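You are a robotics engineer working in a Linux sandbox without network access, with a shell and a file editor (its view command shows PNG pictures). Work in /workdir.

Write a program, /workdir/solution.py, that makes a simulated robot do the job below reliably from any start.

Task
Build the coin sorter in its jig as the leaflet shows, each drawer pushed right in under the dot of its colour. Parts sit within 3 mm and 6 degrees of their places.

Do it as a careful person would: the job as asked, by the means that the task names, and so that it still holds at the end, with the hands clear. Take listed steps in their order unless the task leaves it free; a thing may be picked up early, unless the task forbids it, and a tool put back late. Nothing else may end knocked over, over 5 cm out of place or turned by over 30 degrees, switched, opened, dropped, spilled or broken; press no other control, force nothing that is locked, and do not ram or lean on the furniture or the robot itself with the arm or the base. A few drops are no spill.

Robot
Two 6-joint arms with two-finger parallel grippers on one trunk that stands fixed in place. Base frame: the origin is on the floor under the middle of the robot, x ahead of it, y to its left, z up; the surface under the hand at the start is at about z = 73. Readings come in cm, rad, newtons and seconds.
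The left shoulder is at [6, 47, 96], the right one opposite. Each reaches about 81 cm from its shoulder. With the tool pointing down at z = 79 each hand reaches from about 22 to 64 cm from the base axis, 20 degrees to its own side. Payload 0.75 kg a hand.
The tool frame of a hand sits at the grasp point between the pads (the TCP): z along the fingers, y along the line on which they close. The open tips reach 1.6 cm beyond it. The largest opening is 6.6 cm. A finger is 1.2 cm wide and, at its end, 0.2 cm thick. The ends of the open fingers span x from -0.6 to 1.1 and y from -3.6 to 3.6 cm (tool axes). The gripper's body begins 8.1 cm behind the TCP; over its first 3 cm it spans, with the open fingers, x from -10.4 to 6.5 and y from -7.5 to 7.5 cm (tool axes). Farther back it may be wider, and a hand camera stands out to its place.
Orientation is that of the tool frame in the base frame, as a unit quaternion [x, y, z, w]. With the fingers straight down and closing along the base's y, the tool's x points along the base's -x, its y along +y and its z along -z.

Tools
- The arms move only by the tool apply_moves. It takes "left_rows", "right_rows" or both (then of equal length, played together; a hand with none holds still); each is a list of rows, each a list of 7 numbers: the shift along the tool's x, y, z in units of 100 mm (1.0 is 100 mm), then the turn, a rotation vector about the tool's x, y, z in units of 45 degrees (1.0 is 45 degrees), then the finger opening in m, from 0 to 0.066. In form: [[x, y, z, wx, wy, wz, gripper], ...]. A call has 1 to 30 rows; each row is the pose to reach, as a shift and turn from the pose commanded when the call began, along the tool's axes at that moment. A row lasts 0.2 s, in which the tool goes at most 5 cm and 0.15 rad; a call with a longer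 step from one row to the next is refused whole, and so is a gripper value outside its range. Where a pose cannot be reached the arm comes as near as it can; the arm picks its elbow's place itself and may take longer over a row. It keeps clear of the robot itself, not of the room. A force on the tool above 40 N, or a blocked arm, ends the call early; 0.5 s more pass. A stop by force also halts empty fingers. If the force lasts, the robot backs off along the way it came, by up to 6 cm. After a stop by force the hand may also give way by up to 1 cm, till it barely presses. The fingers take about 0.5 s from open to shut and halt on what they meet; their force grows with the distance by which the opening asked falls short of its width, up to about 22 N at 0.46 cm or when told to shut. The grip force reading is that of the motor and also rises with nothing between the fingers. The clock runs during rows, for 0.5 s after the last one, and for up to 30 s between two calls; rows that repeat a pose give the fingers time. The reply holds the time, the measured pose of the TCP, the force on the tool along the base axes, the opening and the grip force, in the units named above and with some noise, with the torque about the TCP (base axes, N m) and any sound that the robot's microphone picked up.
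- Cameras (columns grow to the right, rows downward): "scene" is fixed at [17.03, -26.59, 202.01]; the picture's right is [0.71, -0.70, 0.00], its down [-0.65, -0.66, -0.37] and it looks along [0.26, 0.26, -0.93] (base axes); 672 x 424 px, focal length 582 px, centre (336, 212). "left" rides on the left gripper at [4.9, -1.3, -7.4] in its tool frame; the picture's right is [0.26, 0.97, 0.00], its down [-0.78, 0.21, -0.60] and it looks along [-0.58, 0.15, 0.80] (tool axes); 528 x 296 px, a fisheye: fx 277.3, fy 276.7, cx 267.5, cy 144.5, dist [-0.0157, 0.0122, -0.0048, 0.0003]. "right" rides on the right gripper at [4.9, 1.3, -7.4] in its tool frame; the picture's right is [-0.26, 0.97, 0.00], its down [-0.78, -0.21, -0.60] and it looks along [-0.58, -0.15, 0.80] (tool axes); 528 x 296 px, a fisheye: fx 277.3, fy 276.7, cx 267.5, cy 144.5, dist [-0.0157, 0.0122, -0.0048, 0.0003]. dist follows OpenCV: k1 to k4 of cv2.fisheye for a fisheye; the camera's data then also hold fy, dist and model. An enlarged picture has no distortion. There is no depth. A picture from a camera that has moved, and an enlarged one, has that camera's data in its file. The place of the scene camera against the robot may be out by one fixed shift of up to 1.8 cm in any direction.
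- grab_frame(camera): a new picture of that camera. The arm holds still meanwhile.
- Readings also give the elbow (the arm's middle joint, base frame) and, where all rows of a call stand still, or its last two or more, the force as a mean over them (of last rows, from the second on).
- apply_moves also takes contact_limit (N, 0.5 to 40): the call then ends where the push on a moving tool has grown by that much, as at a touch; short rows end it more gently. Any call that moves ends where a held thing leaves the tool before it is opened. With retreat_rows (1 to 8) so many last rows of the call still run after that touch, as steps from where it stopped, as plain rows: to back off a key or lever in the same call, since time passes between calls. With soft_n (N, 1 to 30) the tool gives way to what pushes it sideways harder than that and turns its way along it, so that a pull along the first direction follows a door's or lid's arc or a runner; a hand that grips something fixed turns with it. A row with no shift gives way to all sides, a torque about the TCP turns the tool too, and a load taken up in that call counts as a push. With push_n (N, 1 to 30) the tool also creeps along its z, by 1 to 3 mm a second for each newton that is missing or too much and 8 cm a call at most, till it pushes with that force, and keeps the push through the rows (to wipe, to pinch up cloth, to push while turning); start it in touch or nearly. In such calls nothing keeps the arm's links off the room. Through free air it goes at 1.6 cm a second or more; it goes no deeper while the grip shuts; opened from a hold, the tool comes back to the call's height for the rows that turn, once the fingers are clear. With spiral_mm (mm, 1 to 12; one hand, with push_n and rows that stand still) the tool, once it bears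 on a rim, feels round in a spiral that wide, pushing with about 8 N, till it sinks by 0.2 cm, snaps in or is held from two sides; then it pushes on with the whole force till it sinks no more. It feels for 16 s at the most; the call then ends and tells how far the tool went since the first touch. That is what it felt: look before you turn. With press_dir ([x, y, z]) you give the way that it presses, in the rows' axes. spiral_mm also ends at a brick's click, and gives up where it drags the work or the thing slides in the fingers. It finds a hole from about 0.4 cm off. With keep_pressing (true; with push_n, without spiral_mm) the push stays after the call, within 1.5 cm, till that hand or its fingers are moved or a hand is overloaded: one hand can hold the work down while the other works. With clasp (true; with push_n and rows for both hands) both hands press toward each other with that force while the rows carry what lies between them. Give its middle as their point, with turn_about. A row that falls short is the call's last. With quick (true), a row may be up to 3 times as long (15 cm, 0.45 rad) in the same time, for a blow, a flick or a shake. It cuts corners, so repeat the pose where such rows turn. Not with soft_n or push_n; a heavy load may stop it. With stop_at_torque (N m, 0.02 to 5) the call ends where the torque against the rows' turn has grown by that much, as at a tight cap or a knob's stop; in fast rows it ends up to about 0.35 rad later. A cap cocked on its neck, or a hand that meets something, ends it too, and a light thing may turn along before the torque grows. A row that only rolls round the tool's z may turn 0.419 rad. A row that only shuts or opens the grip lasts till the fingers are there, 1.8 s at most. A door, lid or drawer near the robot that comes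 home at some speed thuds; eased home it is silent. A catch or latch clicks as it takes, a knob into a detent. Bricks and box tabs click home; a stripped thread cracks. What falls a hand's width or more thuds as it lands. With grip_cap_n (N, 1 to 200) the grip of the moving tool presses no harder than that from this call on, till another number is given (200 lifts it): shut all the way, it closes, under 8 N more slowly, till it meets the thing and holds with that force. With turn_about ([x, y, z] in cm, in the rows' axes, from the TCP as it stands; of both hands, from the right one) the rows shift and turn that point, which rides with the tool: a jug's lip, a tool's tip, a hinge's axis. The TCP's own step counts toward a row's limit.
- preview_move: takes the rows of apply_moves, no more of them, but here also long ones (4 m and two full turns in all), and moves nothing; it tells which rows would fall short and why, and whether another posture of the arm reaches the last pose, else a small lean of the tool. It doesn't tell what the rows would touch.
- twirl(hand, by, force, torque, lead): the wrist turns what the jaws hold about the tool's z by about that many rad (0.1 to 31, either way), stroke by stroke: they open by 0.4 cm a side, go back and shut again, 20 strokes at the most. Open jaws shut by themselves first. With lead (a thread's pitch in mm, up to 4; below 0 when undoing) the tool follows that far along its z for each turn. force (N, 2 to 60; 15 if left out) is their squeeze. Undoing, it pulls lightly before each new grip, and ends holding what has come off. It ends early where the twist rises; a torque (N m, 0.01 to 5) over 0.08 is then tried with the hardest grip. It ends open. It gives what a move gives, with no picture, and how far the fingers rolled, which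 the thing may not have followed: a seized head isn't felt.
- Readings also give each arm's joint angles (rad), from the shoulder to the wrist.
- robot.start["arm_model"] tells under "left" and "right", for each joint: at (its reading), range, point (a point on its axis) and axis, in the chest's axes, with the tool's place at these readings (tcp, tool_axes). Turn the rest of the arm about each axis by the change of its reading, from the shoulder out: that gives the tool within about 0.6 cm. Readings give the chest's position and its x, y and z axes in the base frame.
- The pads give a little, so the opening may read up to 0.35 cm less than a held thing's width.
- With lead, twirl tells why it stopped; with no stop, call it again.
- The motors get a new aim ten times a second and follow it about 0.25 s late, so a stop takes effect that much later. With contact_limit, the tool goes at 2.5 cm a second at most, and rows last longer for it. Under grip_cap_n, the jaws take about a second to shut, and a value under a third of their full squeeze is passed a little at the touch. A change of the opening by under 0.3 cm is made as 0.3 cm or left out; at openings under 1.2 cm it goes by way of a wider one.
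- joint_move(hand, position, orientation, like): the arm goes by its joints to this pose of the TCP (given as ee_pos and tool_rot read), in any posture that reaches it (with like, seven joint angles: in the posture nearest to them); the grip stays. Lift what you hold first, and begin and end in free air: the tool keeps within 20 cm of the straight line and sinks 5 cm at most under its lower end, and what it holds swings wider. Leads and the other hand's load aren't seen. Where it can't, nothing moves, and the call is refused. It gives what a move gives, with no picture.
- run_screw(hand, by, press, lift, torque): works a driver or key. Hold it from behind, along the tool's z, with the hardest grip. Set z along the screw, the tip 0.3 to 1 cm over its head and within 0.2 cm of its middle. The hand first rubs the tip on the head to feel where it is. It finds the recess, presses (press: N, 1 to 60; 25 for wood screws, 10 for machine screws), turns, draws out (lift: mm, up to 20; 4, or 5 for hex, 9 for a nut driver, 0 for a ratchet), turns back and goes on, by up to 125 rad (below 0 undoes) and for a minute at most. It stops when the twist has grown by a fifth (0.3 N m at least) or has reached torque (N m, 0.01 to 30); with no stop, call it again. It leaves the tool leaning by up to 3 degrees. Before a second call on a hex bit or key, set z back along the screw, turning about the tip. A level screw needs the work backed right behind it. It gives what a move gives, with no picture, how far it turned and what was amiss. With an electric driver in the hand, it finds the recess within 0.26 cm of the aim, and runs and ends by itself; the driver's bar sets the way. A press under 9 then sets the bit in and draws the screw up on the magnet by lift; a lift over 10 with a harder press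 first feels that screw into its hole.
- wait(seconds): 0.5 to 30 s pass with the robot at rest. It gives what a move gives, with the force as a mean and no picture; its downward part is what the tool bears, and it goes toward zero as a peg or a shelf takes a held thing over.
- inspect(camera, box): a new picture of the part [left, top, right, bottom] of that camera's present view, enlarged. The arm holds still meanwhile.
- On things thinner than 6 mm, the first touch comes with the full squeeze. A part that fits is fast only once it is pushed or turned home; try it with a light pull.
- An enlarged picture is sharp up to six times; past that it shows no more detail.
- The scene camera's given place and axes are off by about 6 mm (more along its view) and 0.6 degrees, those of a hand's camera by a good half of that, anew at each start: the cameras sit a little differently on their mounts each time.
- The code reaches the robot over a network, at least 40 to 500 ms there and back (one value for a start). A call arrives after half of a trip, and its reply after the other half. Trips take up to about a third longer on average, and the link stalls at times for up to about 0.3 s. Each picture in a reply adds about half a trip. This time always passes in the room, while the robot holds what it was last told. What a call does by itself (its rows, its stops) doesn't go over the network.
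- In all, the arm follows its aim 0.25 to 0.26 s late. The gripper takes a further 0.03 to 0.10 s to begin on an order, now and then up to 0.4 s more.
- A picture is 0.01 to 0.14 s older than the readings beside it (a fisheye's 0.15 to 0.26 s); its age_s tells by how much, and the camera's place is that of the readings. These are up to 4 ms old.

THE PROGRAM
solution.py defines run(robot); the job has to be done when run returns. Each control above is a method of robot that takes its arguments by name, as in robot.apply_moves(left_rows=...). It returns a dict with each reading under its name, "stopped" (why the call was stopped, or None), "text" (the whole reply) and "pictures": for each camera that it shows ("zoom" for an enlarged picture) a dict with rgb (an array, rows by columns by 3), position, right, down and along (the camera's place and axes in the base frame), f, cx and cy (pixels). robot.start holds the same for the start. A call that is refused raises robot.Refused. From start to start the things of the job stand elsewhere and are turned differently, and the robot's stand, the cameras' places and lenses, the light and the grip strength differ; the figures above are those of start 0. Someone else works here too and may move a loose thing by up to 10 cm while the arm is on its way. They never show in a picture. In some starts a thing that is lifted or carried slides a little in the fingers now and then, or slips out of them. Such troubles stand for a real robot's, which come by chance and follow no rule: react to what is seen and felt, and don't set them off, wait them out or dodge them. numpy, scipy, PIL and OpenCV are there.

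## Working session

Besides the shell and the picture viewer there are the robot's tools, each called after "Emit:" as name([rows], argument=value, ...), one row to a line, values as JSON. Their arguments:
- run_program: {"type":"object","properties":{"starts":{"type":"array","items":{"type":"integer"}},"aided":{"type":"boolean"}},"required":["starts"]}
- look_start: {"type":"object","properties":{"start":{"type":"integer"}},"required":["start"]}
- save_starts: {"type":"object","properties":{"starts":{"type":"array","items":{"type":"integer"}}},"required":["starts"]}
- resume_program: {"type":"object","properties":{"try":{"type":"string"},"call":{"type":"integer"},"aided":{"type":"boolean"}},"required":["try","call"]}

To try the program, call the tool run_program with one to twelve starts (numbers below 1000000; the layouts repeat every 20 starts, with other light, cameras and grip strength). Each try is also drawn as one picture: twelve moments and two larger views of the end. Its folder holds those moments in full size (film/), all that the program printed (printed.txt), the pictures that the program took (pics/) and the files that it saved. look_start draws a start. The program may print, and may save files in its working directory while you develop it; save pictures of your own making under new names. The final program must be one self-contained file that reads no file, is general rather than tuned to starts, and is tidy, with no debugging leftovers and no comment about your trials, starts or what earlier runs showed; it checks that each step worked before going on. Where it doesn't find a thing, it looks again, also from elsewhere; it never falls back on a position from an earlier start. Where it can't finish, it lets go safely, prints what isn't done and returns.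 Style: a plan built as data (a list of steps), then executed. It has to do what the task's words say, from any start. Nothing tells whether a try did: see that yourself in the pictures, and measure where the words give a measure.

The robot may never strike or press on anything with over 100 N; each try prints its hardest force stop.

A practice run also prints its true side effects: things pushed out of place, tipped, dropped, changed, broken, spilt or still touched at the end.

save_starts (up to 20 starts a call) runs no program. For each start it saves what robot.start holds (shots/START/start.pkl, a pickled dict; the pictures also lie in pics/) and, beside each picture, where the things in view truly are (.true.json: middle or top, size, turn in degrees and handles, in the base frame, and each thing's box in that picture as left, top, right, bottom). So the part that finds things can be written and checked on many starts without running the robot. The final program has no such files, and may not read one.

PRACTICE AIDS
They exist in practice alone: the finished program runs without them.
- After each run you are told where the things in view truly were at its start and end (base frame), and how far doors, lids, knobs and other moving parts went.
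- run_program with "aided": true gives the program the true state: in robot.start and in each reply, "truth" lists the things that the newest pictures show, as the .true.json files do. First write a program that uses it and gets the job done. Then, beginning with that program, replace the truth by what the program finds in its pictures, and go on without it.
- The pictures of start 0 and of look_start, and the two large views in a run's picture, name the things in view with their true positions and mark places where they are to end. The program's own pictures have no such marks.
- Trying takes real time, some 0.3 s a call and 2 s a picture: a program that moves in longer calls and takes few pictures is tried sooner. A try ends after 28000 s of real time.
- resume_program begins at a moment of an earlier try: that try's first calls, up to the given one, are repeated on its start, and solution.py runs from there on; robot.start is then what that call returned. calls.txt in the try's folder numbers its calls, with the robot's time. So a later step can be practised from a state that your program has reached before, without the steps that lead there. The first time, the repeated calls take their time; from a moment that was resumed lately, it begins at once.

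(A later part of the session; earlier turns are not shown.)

```bash
cd /workdir/dev; ls -la; cat mk.sh; wc -l p*.py dbg.py; cat p0_head.py; cat p5_steps.py
```

```text
total 41824
drwxr-xr-x 5 agent agent     4096 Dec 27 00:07 .
drwxr-xr-x 7 agent agent     4096 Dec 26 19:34 ..
-rw-r--r-- 1 agent agent     2378 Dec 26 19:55 G.pkl
-rw-r--r-- 1 agent agent     1092 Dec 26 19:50 arm_dev.py
drwxr-xr-x 2 agent agent     4096 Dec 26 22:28 bak020
drwxr-xr-x 2 agent agent     4096 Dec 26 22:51 bak022
drwxr-xr-x 2 agent agent     4096 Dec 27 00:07 bak026
-rw-r--r-- 1 agent agent     2955 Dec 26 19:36 base0.py
-rw-r--r-- 1 agent agent    10990 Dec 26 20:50 blob.py
-rw-r--r-- 1 agent agent 11972810 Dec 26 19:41 cams.pkl
-rw-r--r-- 1 agent agent     2659 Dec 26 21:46 dbg.py
-rw-r--r-- 1 agent agent      744 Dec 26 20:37 e1.py
-rw-r--r-- 1 agent agent     1781 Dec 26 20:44 e2.py
-rw-r--r-- 1 agent agent     2230 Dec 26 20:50 e3.py
-rw-r--r-- 1 agent agent      701 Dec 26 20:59 e4.py
-rw-r--r-- 1 agent agent     1256 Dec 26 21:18 e5.py
-rw-r--r-- 1 agent agent      534 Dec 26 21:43 e6.py
-rw-r--r-- 1 agent agent      726 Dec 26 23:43 e7.py
-rw-r--r-- 1 agent agent      328 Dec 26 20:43 embed.py
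-rw-r--r-- 1 agent agent    43328 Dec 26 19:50 fine.npy
-rw-r--r-- 1 agent agent     2642 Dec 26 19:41 gridfit.py
-rw-r--r-- 1 agent agent 13423651 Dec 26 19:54 hand4.pkl
-rwxr-xr-x 1 agent agent      149 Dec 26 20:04 mk.sh
-rw-r--r-- 1 agent agent     5373 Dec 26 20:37 old_p5.py
-rw-r--r-- 1 agent agent     1191 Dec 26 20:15 p0_head.py
-rw-r--r-- 1 agent agent     6212 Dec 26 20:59 p1_shapes.py
-rw-r--r-- 1 agent agent    17567 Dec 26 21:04 p2_vision.py
-rw-r--r-- 1 agent agent    11581 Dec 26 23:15 p3_arm.py
-rw-r--r-- 1 agent agent    14030 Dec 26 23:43 p4_world.py
-rw-r--r-- 1 agent agent    24437 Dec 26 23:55 p5_steps.py
-rw-r--r-- 1 agent agent     2129 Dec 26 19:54 pfit.py
-rw-r--r-- 1 agent agent      723 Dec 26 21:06 replay.py
-rw-r--r-- 1 agent agent 17103084 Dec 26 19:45 scams.pkl
-rw-r--r-- 1 agent agent     5946 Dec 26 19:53 shapes_dev.py
-rw-r--r-- 1 agent agent     1113 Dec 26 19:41 t1.py
-rw-r--r-- 1 agent agent      859 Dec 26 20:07 t10.py
-rw-r--r-- 1 agent agent     1444 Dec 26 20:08 t11.py
-rw-r--r-- 1 agent agent      785 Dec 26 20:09 t12.py
-rw-r--r-- 1 agent agent      705 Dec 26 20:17 t13.py
-rw-r--r-- 1 agent agent     1057 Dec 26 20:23 t14.py
-rw-r--r-- 1 agent agent     1103 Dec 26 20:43 t15.py
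-rw-r--r-- 1 agent agent      906 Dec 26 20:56 t16.py
-rw-r--r-- 1 agent agent     1863 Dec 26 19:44 t2.py
-rw-r--r-- 1 agent agent     1812 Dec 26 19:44 t3.py
-rw-r--r-- 1 agent agent      928 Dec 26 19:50 t4.py
-rw-r--r-- 1 agent agent     1303 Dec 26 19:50 t5.py
-rw-r--r-- 1 agent agent     1257 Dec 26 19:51 t6.py
-rw-r--r-- 1 agent agent      922 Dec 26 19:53 t7.py
-rw-r--r-- 1 agent agent     2170 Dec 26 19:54 t8.py
-rw-r--r-- 1 agent agent      782 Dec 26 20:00 t9.py
-rw-r--r-- 1 agent agent     1720 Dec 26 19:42 util.py
-rw-r--r-- 1 agent agent     1145 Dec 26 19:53 vdev.py
#!/bin/sh
cd /workdir/dev; cat p0_head.py p1_shapes.py p2_vision.py p3_arm.py p4_world.py "$@" > ../solution.py; cd ..; python3 -c "import solution"
   49 p0_head.py
  145 p1_shapes.py
  350 p2_vision.py
  234 p3_arm.py
  270 p4_world.py
  492 p5_steps.py
   36 pfit.py
   48 dbg.py
 1624 total
"""Builds the cardboard coin sorter: four walls, the chute, three drawers."""
import math

import cv2
import numpy as np
from numpy.linalg import inv, norm
from scipy.spatial import cKDTree
from scipy.spatial.transform import Rotation

X, Y, Z = np.eye(3)
DEG = math.pi / 180


# ---------------------------------------------------------------- poses (4 x 4, cm)

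def pose(position=(0, 0, 0), turn=(0, 0, 0)):
    T = np.eye(4)
    T[:3, :3] = Rotation.from_rotvec(np.asarray(turn, float)).as_matrix()
    T[:3, 3] = position
    return T


def carry(T, points):
    return np.asarray(points, float) @ T[:3, :3].T + T[:3, 3]


def turn_of(T):
    return Rotation.from_matrix(T[:3, :3]).as_rotvec()


def nudged(T, step):
    """T shifted by step[:3] and turned about its own origin by step[3:], in the outer axes."""
    U = pose(T[:3, 3] + step[:3], step[3:])
    U[:3, :3] = U[:3, :3] @ T[:3, :3]
    return U


def gap(goal, T):
    """The step that nudges T onto goal."""
    return np.r_[goal[:3, 3] - T[:3, 3], turn_of(goal @ inv(T))]


def yaw_of(T):
    return math.atan2(T[1, 0] - T[0, 1], T[0, 0] + T[1, 1])


def unit(v):
    return v / (norm(v, axis=-1, keepdims=True) + 1e-12)



# ---------------------------------------------------------------- handling

class Hands:
    """Getting about, taking, handing over and letting go."""

    def __init__(self, robot):
        self.world = World(robot)

    def other(self, arm):
        return next(other for other in self.world.arms if other is not arm)

    def side(self, arm):
        """1 for the arm on the side of the chute's high end, -1 for the other."""
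        return np.sign(arm.shoulder[1] - self.other(arm).shoulder[1])

    def travel(self, arm, goal, opening=None):
        """Goes to the goal by a short way that keeps well clear of things, and sets the opening there."""
        arm.residue, routes = np.zeros(6), [[goal]]
        for lift in (0, 3, 6, 10, 14, 18):
            level = max(arm.tool[2, 3], goal[2, 3]) + lift
            routes.append([raised(T, level - T[2, 3]) for T in (arm.tool, goal) if level > T[2, 3] + 0.5] + [goal])
        needed = min(0.5, self.world.room(arm, [arm.tool])[0] - 0.2)
        best, least = None, math.inf
        for way in filter(None, map(arm.route, routes)):
            tools = np.array([arm.tool] + [arm.tool_at(joints) for joints in way])
            room = self.world.room(arm, tools[1:])
            cost = norm(np.diff(tools[:, :3, 3], axis=0), axis=1) @ (0.01 + (room.clip(0) + 0.1) ** -3)
            if room.min() >= needed and cost < least:
                best, least = way, cost
        if best is None:
            raise Trouble(f"the {arm.side} arm has no clear way")
        arm.follow(best)
        if norm(gap(goal, arm.tool)[:3]) > 3:
            raise Trouble(f"the {arm.side} arm fell short")
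        if opening not in (None, arm.opening):
            arm.grip(opening)

    def park(self, arm):
        home = arm.base @ pose(arm.chain.shoulder + (26, 0, 4)) @ hand((0, 0, 0), 15)
        if norm(gap(home, arm.tool)[:3]) > 6:
            self.travel(arm, home)

    def watch(self, arm, target):
        """Brings the free hand to where it sees the target from its own side; parks it if there is no such place."""
        options = [hand(target + carry(pose(turn=Z * yaw * DEG), (-away, 0, up)), 40, yaw)
                   for away, up in ((16, 11), (20, 13), (25, 15)) for yaw in -self.side(arm) * np.array([50, 35, 65])]
        for tool in options:
            if arm.spare(tool) > 1 and self.world.room(arm, [tool], WIDEST)[0] > 3:
                self.travel(arm, tool, WIDEST)
                return True
        self.park(arm)
        return False

    def reach(self, arm, T, grasp):
        """How much reach the arm has to spare for this grasp of a part at T."""
        return min(arm.spare(grasp.at(T)), arm.spare(grasp.hover(T)))

    def choose(self, part, T, grasps, seats=(), room=0.3):
        """The arm and grasp for a part at T: the first that leaves enough to spare, if it can be also at a seat."""
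        def worth(arm, grasp):
            here = self.reach(arm, T, grasp)
            if here < 0.5:
                return -1
            tools = [grasp.at(T), grasp.at(T, grasp.away / 2), grasp.hover(T)]
            clear = self.world.room(arm, tools, grasp.opening, [arm.held, self.other(arm)]).min()
            there = max([0] + [self.reach(arm, seat, grasp) for seat in seats])
            return -1 if clear < room else min(here, 1.5) + min(clear, 0.6) * 3 + min(there, 2)

        options = [(arm, grasp) for grasp in grasps for arm in self.world.arms]
        worths = [round(worth(*option), 1) for option in options]
        return options[int(np.argmax(worths))] if max(worths, default=-1) > 0 else None

    def take(self, part, seats):
        """Gets a part into a hand, ready to build with; moves it to a better place first if need be."""
        if any(arm.held for arm in self.world.arms):
            raise Trouble("a hand still holds another part")
        if part.T is None:
            raise Trouble(f"the {part.name} is not to be seen")
        if not self.choose(part, part.T, part.grasps):
            self.put_down(self.pick_up(part, part.spare_grasps))
        return self.pick_up(part, part.grasps, seats)

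    def pick_up(self, part, grasps, seats=()):
        """Takes a close look at the part, grips it and lifts it."""
        world, choice = self.world, self.choose(part, part.T, grasps, seats)
        if not choice:
            raise Trouble(f"the {part.name} lies where no hand can take it")
        arm, grasp = choice
        self.park(self.other(arm))
        self.travel(arm, grasp.hover(part.T), grasp.opening)
        view = world.look(arm, grasp.at(part.T)[:3, 3] * (1, 1, 0.3), 16, unsure=[part])
        seen = world.weigh(part, [view], world.backdrops(part, [view]), (14, 7, 4))
        print("take", part.name, arm.side, grasps.index(grasp), view.fit, view.fit.grid, G(arm.residue)); show(world, view, "take")  #D
        if not seen:
            part.T = None
            raise Trouble(f"the {part.name} is no longer where it was")
        self.close_on(arm, part, grasp)
        arm.move(raised(arm.tool, 3), pace=1)
        return arm

    def close_on(self, arm, part, grasp):
        goal = grasp.at(part.T)
        arm.settle(grasp.at(part.T, grasp.away), within=0.15)
        arm.move(goal, pace=1.2)
        arm.settle(goal, within=0.15)
        arm.grip(0, grasp.force)
        print("grip", arm.width, P(inv(goal) @ arm.tool))  #D
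        if abs(arm.width - grasp.size) > 0.3:
            arm.grip(grasp.opening)
            arm.move(grasp.at(part.T, grasp.away), pace=1.5)
            raise Trouble(f"the fingers missed the {part.name}")
        arm.held, arm.hold, arm.held_width = part, inv(arm.tool) @ part.T @ grasp.twist, arm.width

    def see_held(self, arm, point, radius, helped=False):
        """Measures how the part sits in the hand, with the other hand's camera too if that is to help."""
        world, part = self.world, arm.held
        target = carry(arm.tool @ arm.hold, point)
        views = [world.look(arm, target, radius)]
        if helped:
            views.append(world.look(self.other(arm), target, 14))
        before, backdrops = arm.hold, world.backdrops(part, views)
        fit = world.measure(part, views, 0.2, 2, backdrops=backdrops)
        print("held", [(v.fit, v.fit.grid) for v in views], G(arm.residue), fit, "slid", P(inv(before) @ arm.hold), "at", P(part.T))  #D
        if fit.share < 0.45:
            options = [(fit.count, arm.hold)]
            for pivot in np.arange(-40, 41, 8) * DEG:
                part.T = arm.tool @ pose(turn=Y * pivot) @ before
                wider = world.measure(part, views, 0.6, 6, (40, 20, 10, 5), backdrops)
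                print("  wider", round(pivot / DEG), wider, "slid", P(inv(before) @ arm.hold))  #D
                options.append((wider.count / 1.5, arm.hold))
            arm.hold = max(options, key=lambda option: option[0])[1]
        for view in views: show(world, view, "held")  #D
        return arm.tool @ arm.hold

    def let_go(self, arm, opening, back=5):
        arm.move(arm.tool, push=np.zeros(3))
        part, arm.held = arm.held, None
        part.T = arm.tool @ arm.hold
        arm.grip(opening)
        arm.move(backed(arm.tool, back, part.T), pace=1.5)

    def put_down(self, arm):
        """Stands the held part on the nearest free place of the mat where it is easy to take."""
        world, part = self.world, arm.held
        here = self.see_held(arm, (0, 0, 1), 20)[:2, 3]
        for place in sorted(lattice(np.arange(-12.5, 12, 1.5), np.arange(-27, 28, 1.5)), key=lambda place: norm(place - here)):
            T, opening = pose((*place, 0)), min(arm.width + 2.6, WIDEST)
            tools = [raised(T, up) @ inv(arm.hold) for up in (0, 1.3, 3)]
            if (min(map(arm.spare, tools)) > 0.5 and world.room(arm, tools[1:], opening).min() > 1.2
                    and self.choose(part, T, part.grasps[:3], room=0.6)):
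                self.travel(arm, tools[2])
                arm.settle(tools[1], arm.hold[:3, 3], within=0.15)
                arm.move(tools[0], push=-2 * Z, rows=4)
                self.let_go(arm, opening, 9)
                part.T = T
                return
        raise Trouble(f"there is no free place for the {part.name}")

    def back_off(self, arm):
        """Draws the hand away from what it is near, the way that leaves the most room."""
        tool = arm.tool
        ways = [[pose(way * by) @ tool for by in (2, 4, 6)] for way in (Z, -tool[:3, 2], -X)]
        if self.world.room(arm, [tool])[0] < 3:
            arm.move(max(ways, key=lambda way: self.world.room(arm, way).sum() * (arm.spare(way[-1]) > 0))[-1], pace=1)

    def hand_over(self, giver):
        """Passes a wall to the other hand, in the air before the plinth."""
        world, wall, taker = self.world, giver.held, self.other(giver)
        toward, middle = taker.shoulder - giver.shoulder, (taker.shoulder + giver.shoulder) / 2
        meet = pose((-11, middle[1] / 2, 7), Z * math.atan2(toward[1], toward[0]))
        self.travel(giver, meet @ inv(giver.hold))
        self.see_held(giver, (0, 0, 2), 14)
        grasp = Grasp(wall.grasps[1].tool, 3.5, 4, 0.5)
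        self.travel(taker, grasp.at(wall.T, 8), grasp.opening)
        world.look(taker, carry(wall.T, (0, 0, -2)), 25)
        taker.settle(grasp.at(wall.T, grasp.away), within=0.15)
        view = world.look(taker, carry(wall.T, (0, 0, 2)), 10)
        before = wall.T  #D
        fit = world.measure(wall, [view], 0.2, 1)
        print("taker", view.fit, view.fit.grid, G(taker.residue), fit, P(inv(before) @ wall.T)); show(world, view, "taker")  #D
        self.close_on(taker, wall, grasp)
        self.let_go(giver, 3.5, 8)
        self.park(giver)
        self.face(taker)
        return taker

    def face(self, arm):
        """A wall is the same both ways round: counts it as held from its front."""
        if inv(arm.hold)[0, 2] < 0:
            arm.hold = arm.hold @ HALF_TURN


# ---------------------------------------------------------------- the steps

# A drawer's way into its bay: its rear (ahead, across, height, yaw) and the push (forward, sideways), if any.
DRAWER_DIP = 3 * DEG
DRAWER_STAGES = [
    ((-4.3, 0.3, 0.5, 8), (0.5, 0)),      # one corner between the walls
    ((-4.25, -0.1, 0.5, 8), (0.5, -2.5)),  # that corner against its wall
    ((-3.45, -0.1, 0.45, 6), (1, -2)),     # the other corner in
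    ((-2.9, 0, 0.3, 2), (1, 0)),           # straight
    ((-2.6, 0, 0.1, 0), None),             # down on the deck
    ((-1.4, 0, 0.05, 0), (1.5, 0)),        # under the chute
    ((0, 0, 0.05, 0), (1.5, 0)),           # half way in
]


class Builder(Hands):
    def set_up(self):
        """Finds the mat, and learns each hand's place against it."""
        world = self.world
        world.locate(world.robot.grab_frame(camera="scene")["pictures"]["scene"])
        self.survey()

    def survey(self):
        """Looks over the mat with both hands, and finds the parts whose places are not known or no longer hold."""
        world, views = self.world, []
        for arm in world.arms:
            if arm.held:
                continue
            self.park(self.other(arm))
            for out in (8, 22):
                stations = (hand((-6.5, self.side(arm) * (out + more), 25), 25) for more in range(0, 30, 2))
                station = next((tool for tool in stations if arm.spare(tool) > 1.5), None)
                if station is not None:
                    self.travel(arm, station, 2.0)
                    views += filter(None, [world.overview(arm)])
            if not arm.looks:
                raise Trouble(f"the {arm.side} hand's camera does not find the mat")
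            if not arm.calibrated:
                world.calibrate(arm)
        if not views:
            raise Trouble("the mat is not to be seen")
        loose = [part for part in world.parts if part.seat is None and not world.holder(part)]
        for part in loose:
            if part.T is not None and not world.weigh(part, views, world.backdrops(part, views), (7, 4)):
                part.T = None
        for part in loose:
            if part.T is None:
                world.find(part, views)
                if part in world.walls and part.T is not None and not part.racked:
                    part.racked = True
                    world.fixtures.append(Body("rack", RACK, part.T))
        print("SURVEY", [(p.name, None if p.T is None else P(p.T)) for p in loose])  #D
        for view in views: show(world, view, "overview")  #D

    def fit_wall(self, place):
        """Stands a wall in the slot at this place along the plinth."""
        world = self.world
        seat = world.plinth.T @ pose((0, place, DECK - TAB))
        arm = next((arm for arm in world.arms if arm.held), None)
        if not arm:
            loose = [wall for wall in world.walls if wall.seat is None and wall.T is not None]
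            if not loose:
                raise Trouble("no wall is to be seen")
            arm = self.take(min(loose, key=lambda wall: norm(wall.T[:2, 3])), [seat, seat @ HALF_TURN])
            self.face(arm)
        wall, helped, target = arm.held, False, carry(seat, (0, 0, 5))
        for _ in world.arms:
            if min(arm.spare(raised(seat, up) @ inv(arm.hold)) for up in (0, 4)) < 2:
                arm, helped = self.hand_over(arm), True
        self.travel(arm, raised(seat, 3.5) @ inv(arm.hold))
        helped = helped and self.watch(self.other(arm), target)
        self.see_held(arm, (-1, 0, 1), 9)
        for attempt in range(4):
            self.slot_in(arm, seat, helped)
            off = inv(seat) @ self.see_held(arm, (-1, 0, 2), 7, helped)
            print("RESULT wall", arm.side, attempt, P(off))  #D
            if off[2, 3] < 0.55 and abs(off[1, 3]) < 0.15:
                break
            arm.move(raised(arm.tool, 1.5), pace=0.7)
            helped = helped or self.watch(self.other(arm), target)
        else:
            raise Trouble("the wall does not go into its slot")
        self.let_go(arm, 2.8)
        self.confirm(wall, seat, [world.look(arm, carry(seat, (0, 0, 3)), 10, unsure=[wall])])

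    def slot_in(self, arm, seat, helped):
        """Leans the held wall, draws its low edge into the slot, and stands it up."""
        side, start, lean = self.side(arm), -0.35, 16

        def at(across, height, lean):
            return seat @ pose((0, side * across, height), -X * side * lean * DEG) @ inv(arm.hold)

        def now():
            return (inv(seat) @ arm.tool @ arm.hold)[1:3, 3] * (side, 1)

        def push(across, down):
            return seat[:3, :3] @ (0, side * across, -down)

        def tell(tag): print("     ", tag, P(inv(seat) @ arm.tool @ arm.hold), arm.force)  #D
        arm.move(at(start, 2.2, lean), pace=1)
        self.see_held(arm, (-1, 0, 1), 8, helped)
        arm.settle(at(start, 1.6, lean), arm.hold[:3, 3])
        tell("hover")  #D
        arm.move(at(start, TAB, lean), push=push(0, 5), rows=3)
        tell("touch")  #D
        for force in (5, 8):
            arm.move(at(0.15, TAB - 0.15, lean), push=push(force, 4), rows=6)
            tell("swept")  #D
            if now()[0] > 0.13:
                break
        arm.move(at(*now(), lean / 2), push=push(1.5, 6), rows=4)
        tell("upright")  #D
        for _ in range(4):
            across, height = now()
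            arm.move(at(across / 2, max(height - 0.3, 0), 0), push=push(0, 6), rows=3)
            tell("down")  #D
            if now()[1] > height - 0.1 or now()[1] < 0.1:
                break

    def confirm(self, part, seat, views):
        """Counts the part as built in if the views show it in its seat."""
        part.T = seat
        fit = self.world.measure(part, views, 0.2, 2)
        off = gap(part.T, seat)
        print("CONFIRM", part.name, [v.fit for v in views], fit, G(off))  #D
        for view in views: show(self.world, view, "placed")  #D
        if fit.share < 0.4 or abs(off[:3]).max() > 0.45 or norm(off[3:]) > 4 * DEG:
            raise Trouble(f"the {part.name} does not sit in its place")
        part.T = part.seat = seat

    def fit_chute(self):
        """Lowers the chute into the walls' notches."""
        world, chute = self.world, self.world.chute
        seat = world.plinth.T @ pose(Z * (DECK - TAB + NOTCH_FLOOR - NOTCH_DEPTH))
        arm = world.holder(chute) or self.take(chute, [seat])
        helper = self.other(arm)
        arm.move(raised(arm.tool, 5), pace=1.5)
        self.see_held(arm, (0, 10, 1), 25)
        self.travel(arm, raised(seat, 8) @ inv(arm.hold))
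        self.travel(helper, hand((-11, self.side(helper) * 4, 11), 60), WIDEST)
        self.see_held(arm, (0, 3, -2), 25, helped=True)
        arm.move(raised(seat, 4.2) @ inv(arm.hold), pace=1.2)
        for attempt in range(4):
            self.see_held(arm, (0, 3, -2), 25, helped=True)
            arm.settle(raised(seat, 3.1) @ inv(arm.hold), arm.hold[:3, 3])
            for height in (2.3, 1.6, 0.8, 0, 0):
                arm.move(raised(seat, height) @ inv(arm.hold), push=(0, 0, -2), rows=3)
                print("      down", P(inv(seat) @ arm.tool @ arm.hold), arm.force)  #D
                if (inv(seat) @ arm.tool @ arm.hold)[2, 3] > height + 0.7:
                    break
            off = inv(seat) @ self.see_held(arm, (0, 3, -2), 25, helped=True)
            print("RESULT chute", attempt, P(off))  #D
            if carry(off, [(0, end, 0) for end in SLOTS])[:, 2].max() < 0.5:
                break
            arm.move(raised(arm.tool, 4 - off[2, 3]), pace=0.7)
        else:
            raise Trouble("the chute does not go into the notches")
        self.let_go(arm, WIDEST, 9)
        self.confirm(chute, seat, [world.look(each, carry(seat, (0, 3, -2)), 20, [chute]) for each in (arm, helper)])

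    def fit_drawer(self, colour):
        """Starts a drawer into the bay under its dot, and pushes it home."""
        world, drawer = self.world, self.world.drawers[colour]
        bay = world.plinth.T @ pose((0, DOTS[colour][0], DECK))
        if drawer.T is None or world.holder(drawer) or norm(gap(bay @ pose(-X * 2), drawer.T)[:3] / (4, 1, 1)) > 1:
            arm = world.holder(drawer) or self.take(drawer, [bay @ pose(-X * 4, Y * DRAWER_DIP)])
            self.start_drawer(arm, bay)
        self.push_home(drawer, bay)

    def start_drawer(self, arm, bay):
        """Works the held drawer's rear into the bay, stage by stage; where one is blocked, backs out and looks again."""
        side, helped = -self.side(arm), False

        def at(ahead, across, height, yaw):
            rear = bay @ pose((ahead, side * across, height), Z * side * yaw * DEG)
            return rear @ pose(turn=Y * DRAWER_DIP) @ pose(-X * 4) @ inv(arm.hold)

        def rear():
            return carry(inv(bay) @ arm.tool @ arm.hold, X * 4)

        def reaches(place, push):
            for _ in range(3):
                arm.move(at(*place), push=push and bay[:3, :3] @ (push[0], side * push[1], 0), rows=4)
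                tell(f"stage {place[0]}")  #D
                if push or rear()[2] < place[2] + 0.2:
                    return rear()[0] > place[0] - 0.3
            return False

        def lies_in():
            off = inv(bay) @ self.see_held(arm, (0, 0, 2), 20)
            return rear()[0] > -0.6 and rear()[2] < 0.6 and norm(turn_of(off)) < 8 * DEG

        def tell(tag): print("     ", tag, P(inv(bay) @ arm.tool @ arm.hold @ pose(X * 4)), arm.force)  #D
        self.travel(arm, at(-7.5, 0, 1.2, 8))
        for attempt in range(3):
            self.see_held(arm, (0, 0, 2), 20, helped)
            inmost = at(*DRAWER_STAGES[-1][0])
            print("inmost", arm.spare(inmost), self.world.room(arm, [inmost], ignore=[arm.held]))  #D
            if arm.spare(inmost) < 0.4 or self.world.room(arm, [inmost], ignore=[arm.held])[0] < 0.15:
                raise Trouble(f"the {arm.held.name} has shifted in the fingers")
            arm.settle(at(-5.3, 0.3, 0.6, 8), carry(arm.hold, X * 4))
            tell("hover")  #D
            if all(reaches(*stage) for stage in DRAWER_STAGES) and lies_in():
                return self.let_go(arm, WIDEST, 6)
            print("!! drawer blocked", attempt, rear())  #D
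            arm.move(pose(bay[:3, 0] * (-7 - rear()[0])) @ arm.tool, pace=1, push=np.zeros(3))
            helped = helped or self.watch(self.other(arm), carry(bay, (-9, 0, 2)))
        raise Trouble(f"the {arm.held.name} does not go into its bay")

    def push_home(self, drawer, bay):
        """Pushes a drawer in till it meets the rail, with a finger on each side of the knob."""
        world, seat = self.world, bay @ pose(X * (RAIL - 4))

        def tips(ahead, height):
            return bay @ hand((ahead, 0, height), 48) @ pose(-TIPS)

        def front():
            view = world.look(arm, carry(drawer.T, (-4, 0, 2)), 12, unsure=[drawer])
            fit = world.measure(drawer, [view], (0.4, 0.1, 0.01), (0.1, 0.1, 1))
            print("front", view.fit, fit, P(inv(bay) @ drawer.T)); show(world, view, "front")  #D
            if fit.share < 0.35:
                raise Trouble(f"the {drawer.name} is not to be seen in its bay")
            return carry(inv(bay) @ drawer.T, -X * 4)[0]

        arm = min(world.arms, key=lambda arm: (-min(arm.spare(tips(RAIL - 8, 1)), 1.5), norm(arm.tool[:2, 3])))
        self.park(self.other(arm))
        drawer.T = bay @ pose(X * (inv(bay) @ drawer.T)[0, 3])
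        self.travel(arm, tips((inv(bay) @ drawer.T)[0, 3] - 8, 4.5), 2.8)
        ahead, home, beyond = front(), RAIL - 8, 0.1
        for allowed in (0.13, 0.18, 0.25):
            self.travel(arm, tips(ahead - 3, 2.5))
            arm.settle(tips(ahead - 1.8, 1.6), TIPS)
            arm.move(tips(home - 0.8, 1.4), pace=0.6, push=np.zeros(3))
            for _ in range(2):
                arm.move(tips(home + beyond, 0.9), push=bay[:3, :3] @ (2, 0, -1), rows=4)
                print("      push", carry(inv(bay) @ arm.tool, TIPS), arm.force)  #D
            arm.move(tips(home - 2.5, 1.6), pace=0.6)
            self.travel(arm, bay @ hand((-8, 0, 6), 18))
            drawer.T = seat
            ahead = front()
            if ahead > home - allowed:
                drawer.T = drawer.seat = seat
                return
            beyond += min(home - ahead, 0.35)
        raise Trouble(f"the {drawer.name} does not go home")

    def finish(self):
        for arm in self.world.arms:
            self.park(arm)

    def withdraw(self, keep=()):
        """Gets the hands clear, as far as that goes, and sets down what they hold but for the parts to keep."""
        for arm in sorted(self.world.arms, key=lambda arm: bool(arm.held)):
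            if arm.held:
                actions = [self.back_off] if arm.held in keep else [self.back_off, self.put_down, self.park]
            else:
                actions = [lambda arm: arm.grip(max(arm.opening, 2.0)), self.back_off, self.park]
            for action in actions:
                try:
                    action(arm)
                except (Trouble, self.world.robot.Refused) as trouble:
                    print(f"clear the hands: {trouble}")

    def recover(self):
        """Makes a fresh start after a trouble. A wall stays in the hand, since it would hardly stand alone."""
        self.withdraw(keep=self.world.walls)
        if not any(arm.held for arm in self.world.arms):
            self.survey()


PLAN = [
    ("find the kit", Builder.set_up, ()),
    *[(f"stand wall {count} in its slot", Builder.fit_wall, (place,)) for count, place in enumerate(sorted(SLOTS), 1)],
    ("set the chute into the notches", Builder.fit_chute, ()),
    ("push in the red drawer", Builder.fit_drawer, (RED,)),
    ("push in the yellow drawer", Builder.fit_drawer, (YELLOW,)),
    ("push in the white drawer", Builder.fit_drawer, (WHITE,)),
    ("clear the hands", Builder.finish, ()),
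]


def run(robot):
    builder = Builder(robot)
    for done, (name, action, arguments) in enumerate(PLAN):
        print("STEP", name)  #D
        for attempt in range(5):
            try:
                if attempt:
                    builder.recover()
                action(builder, *arguments)
                break
            except (Trouble, robot.Refused) as trouble:
                print(f"{name}: {trouble}")
        else:
            builder.withdraw()
            print("Not done: " + "; ".join(step[0] for step in PLAN[done:]))
            return
    print("The coin sorter is built.")
```

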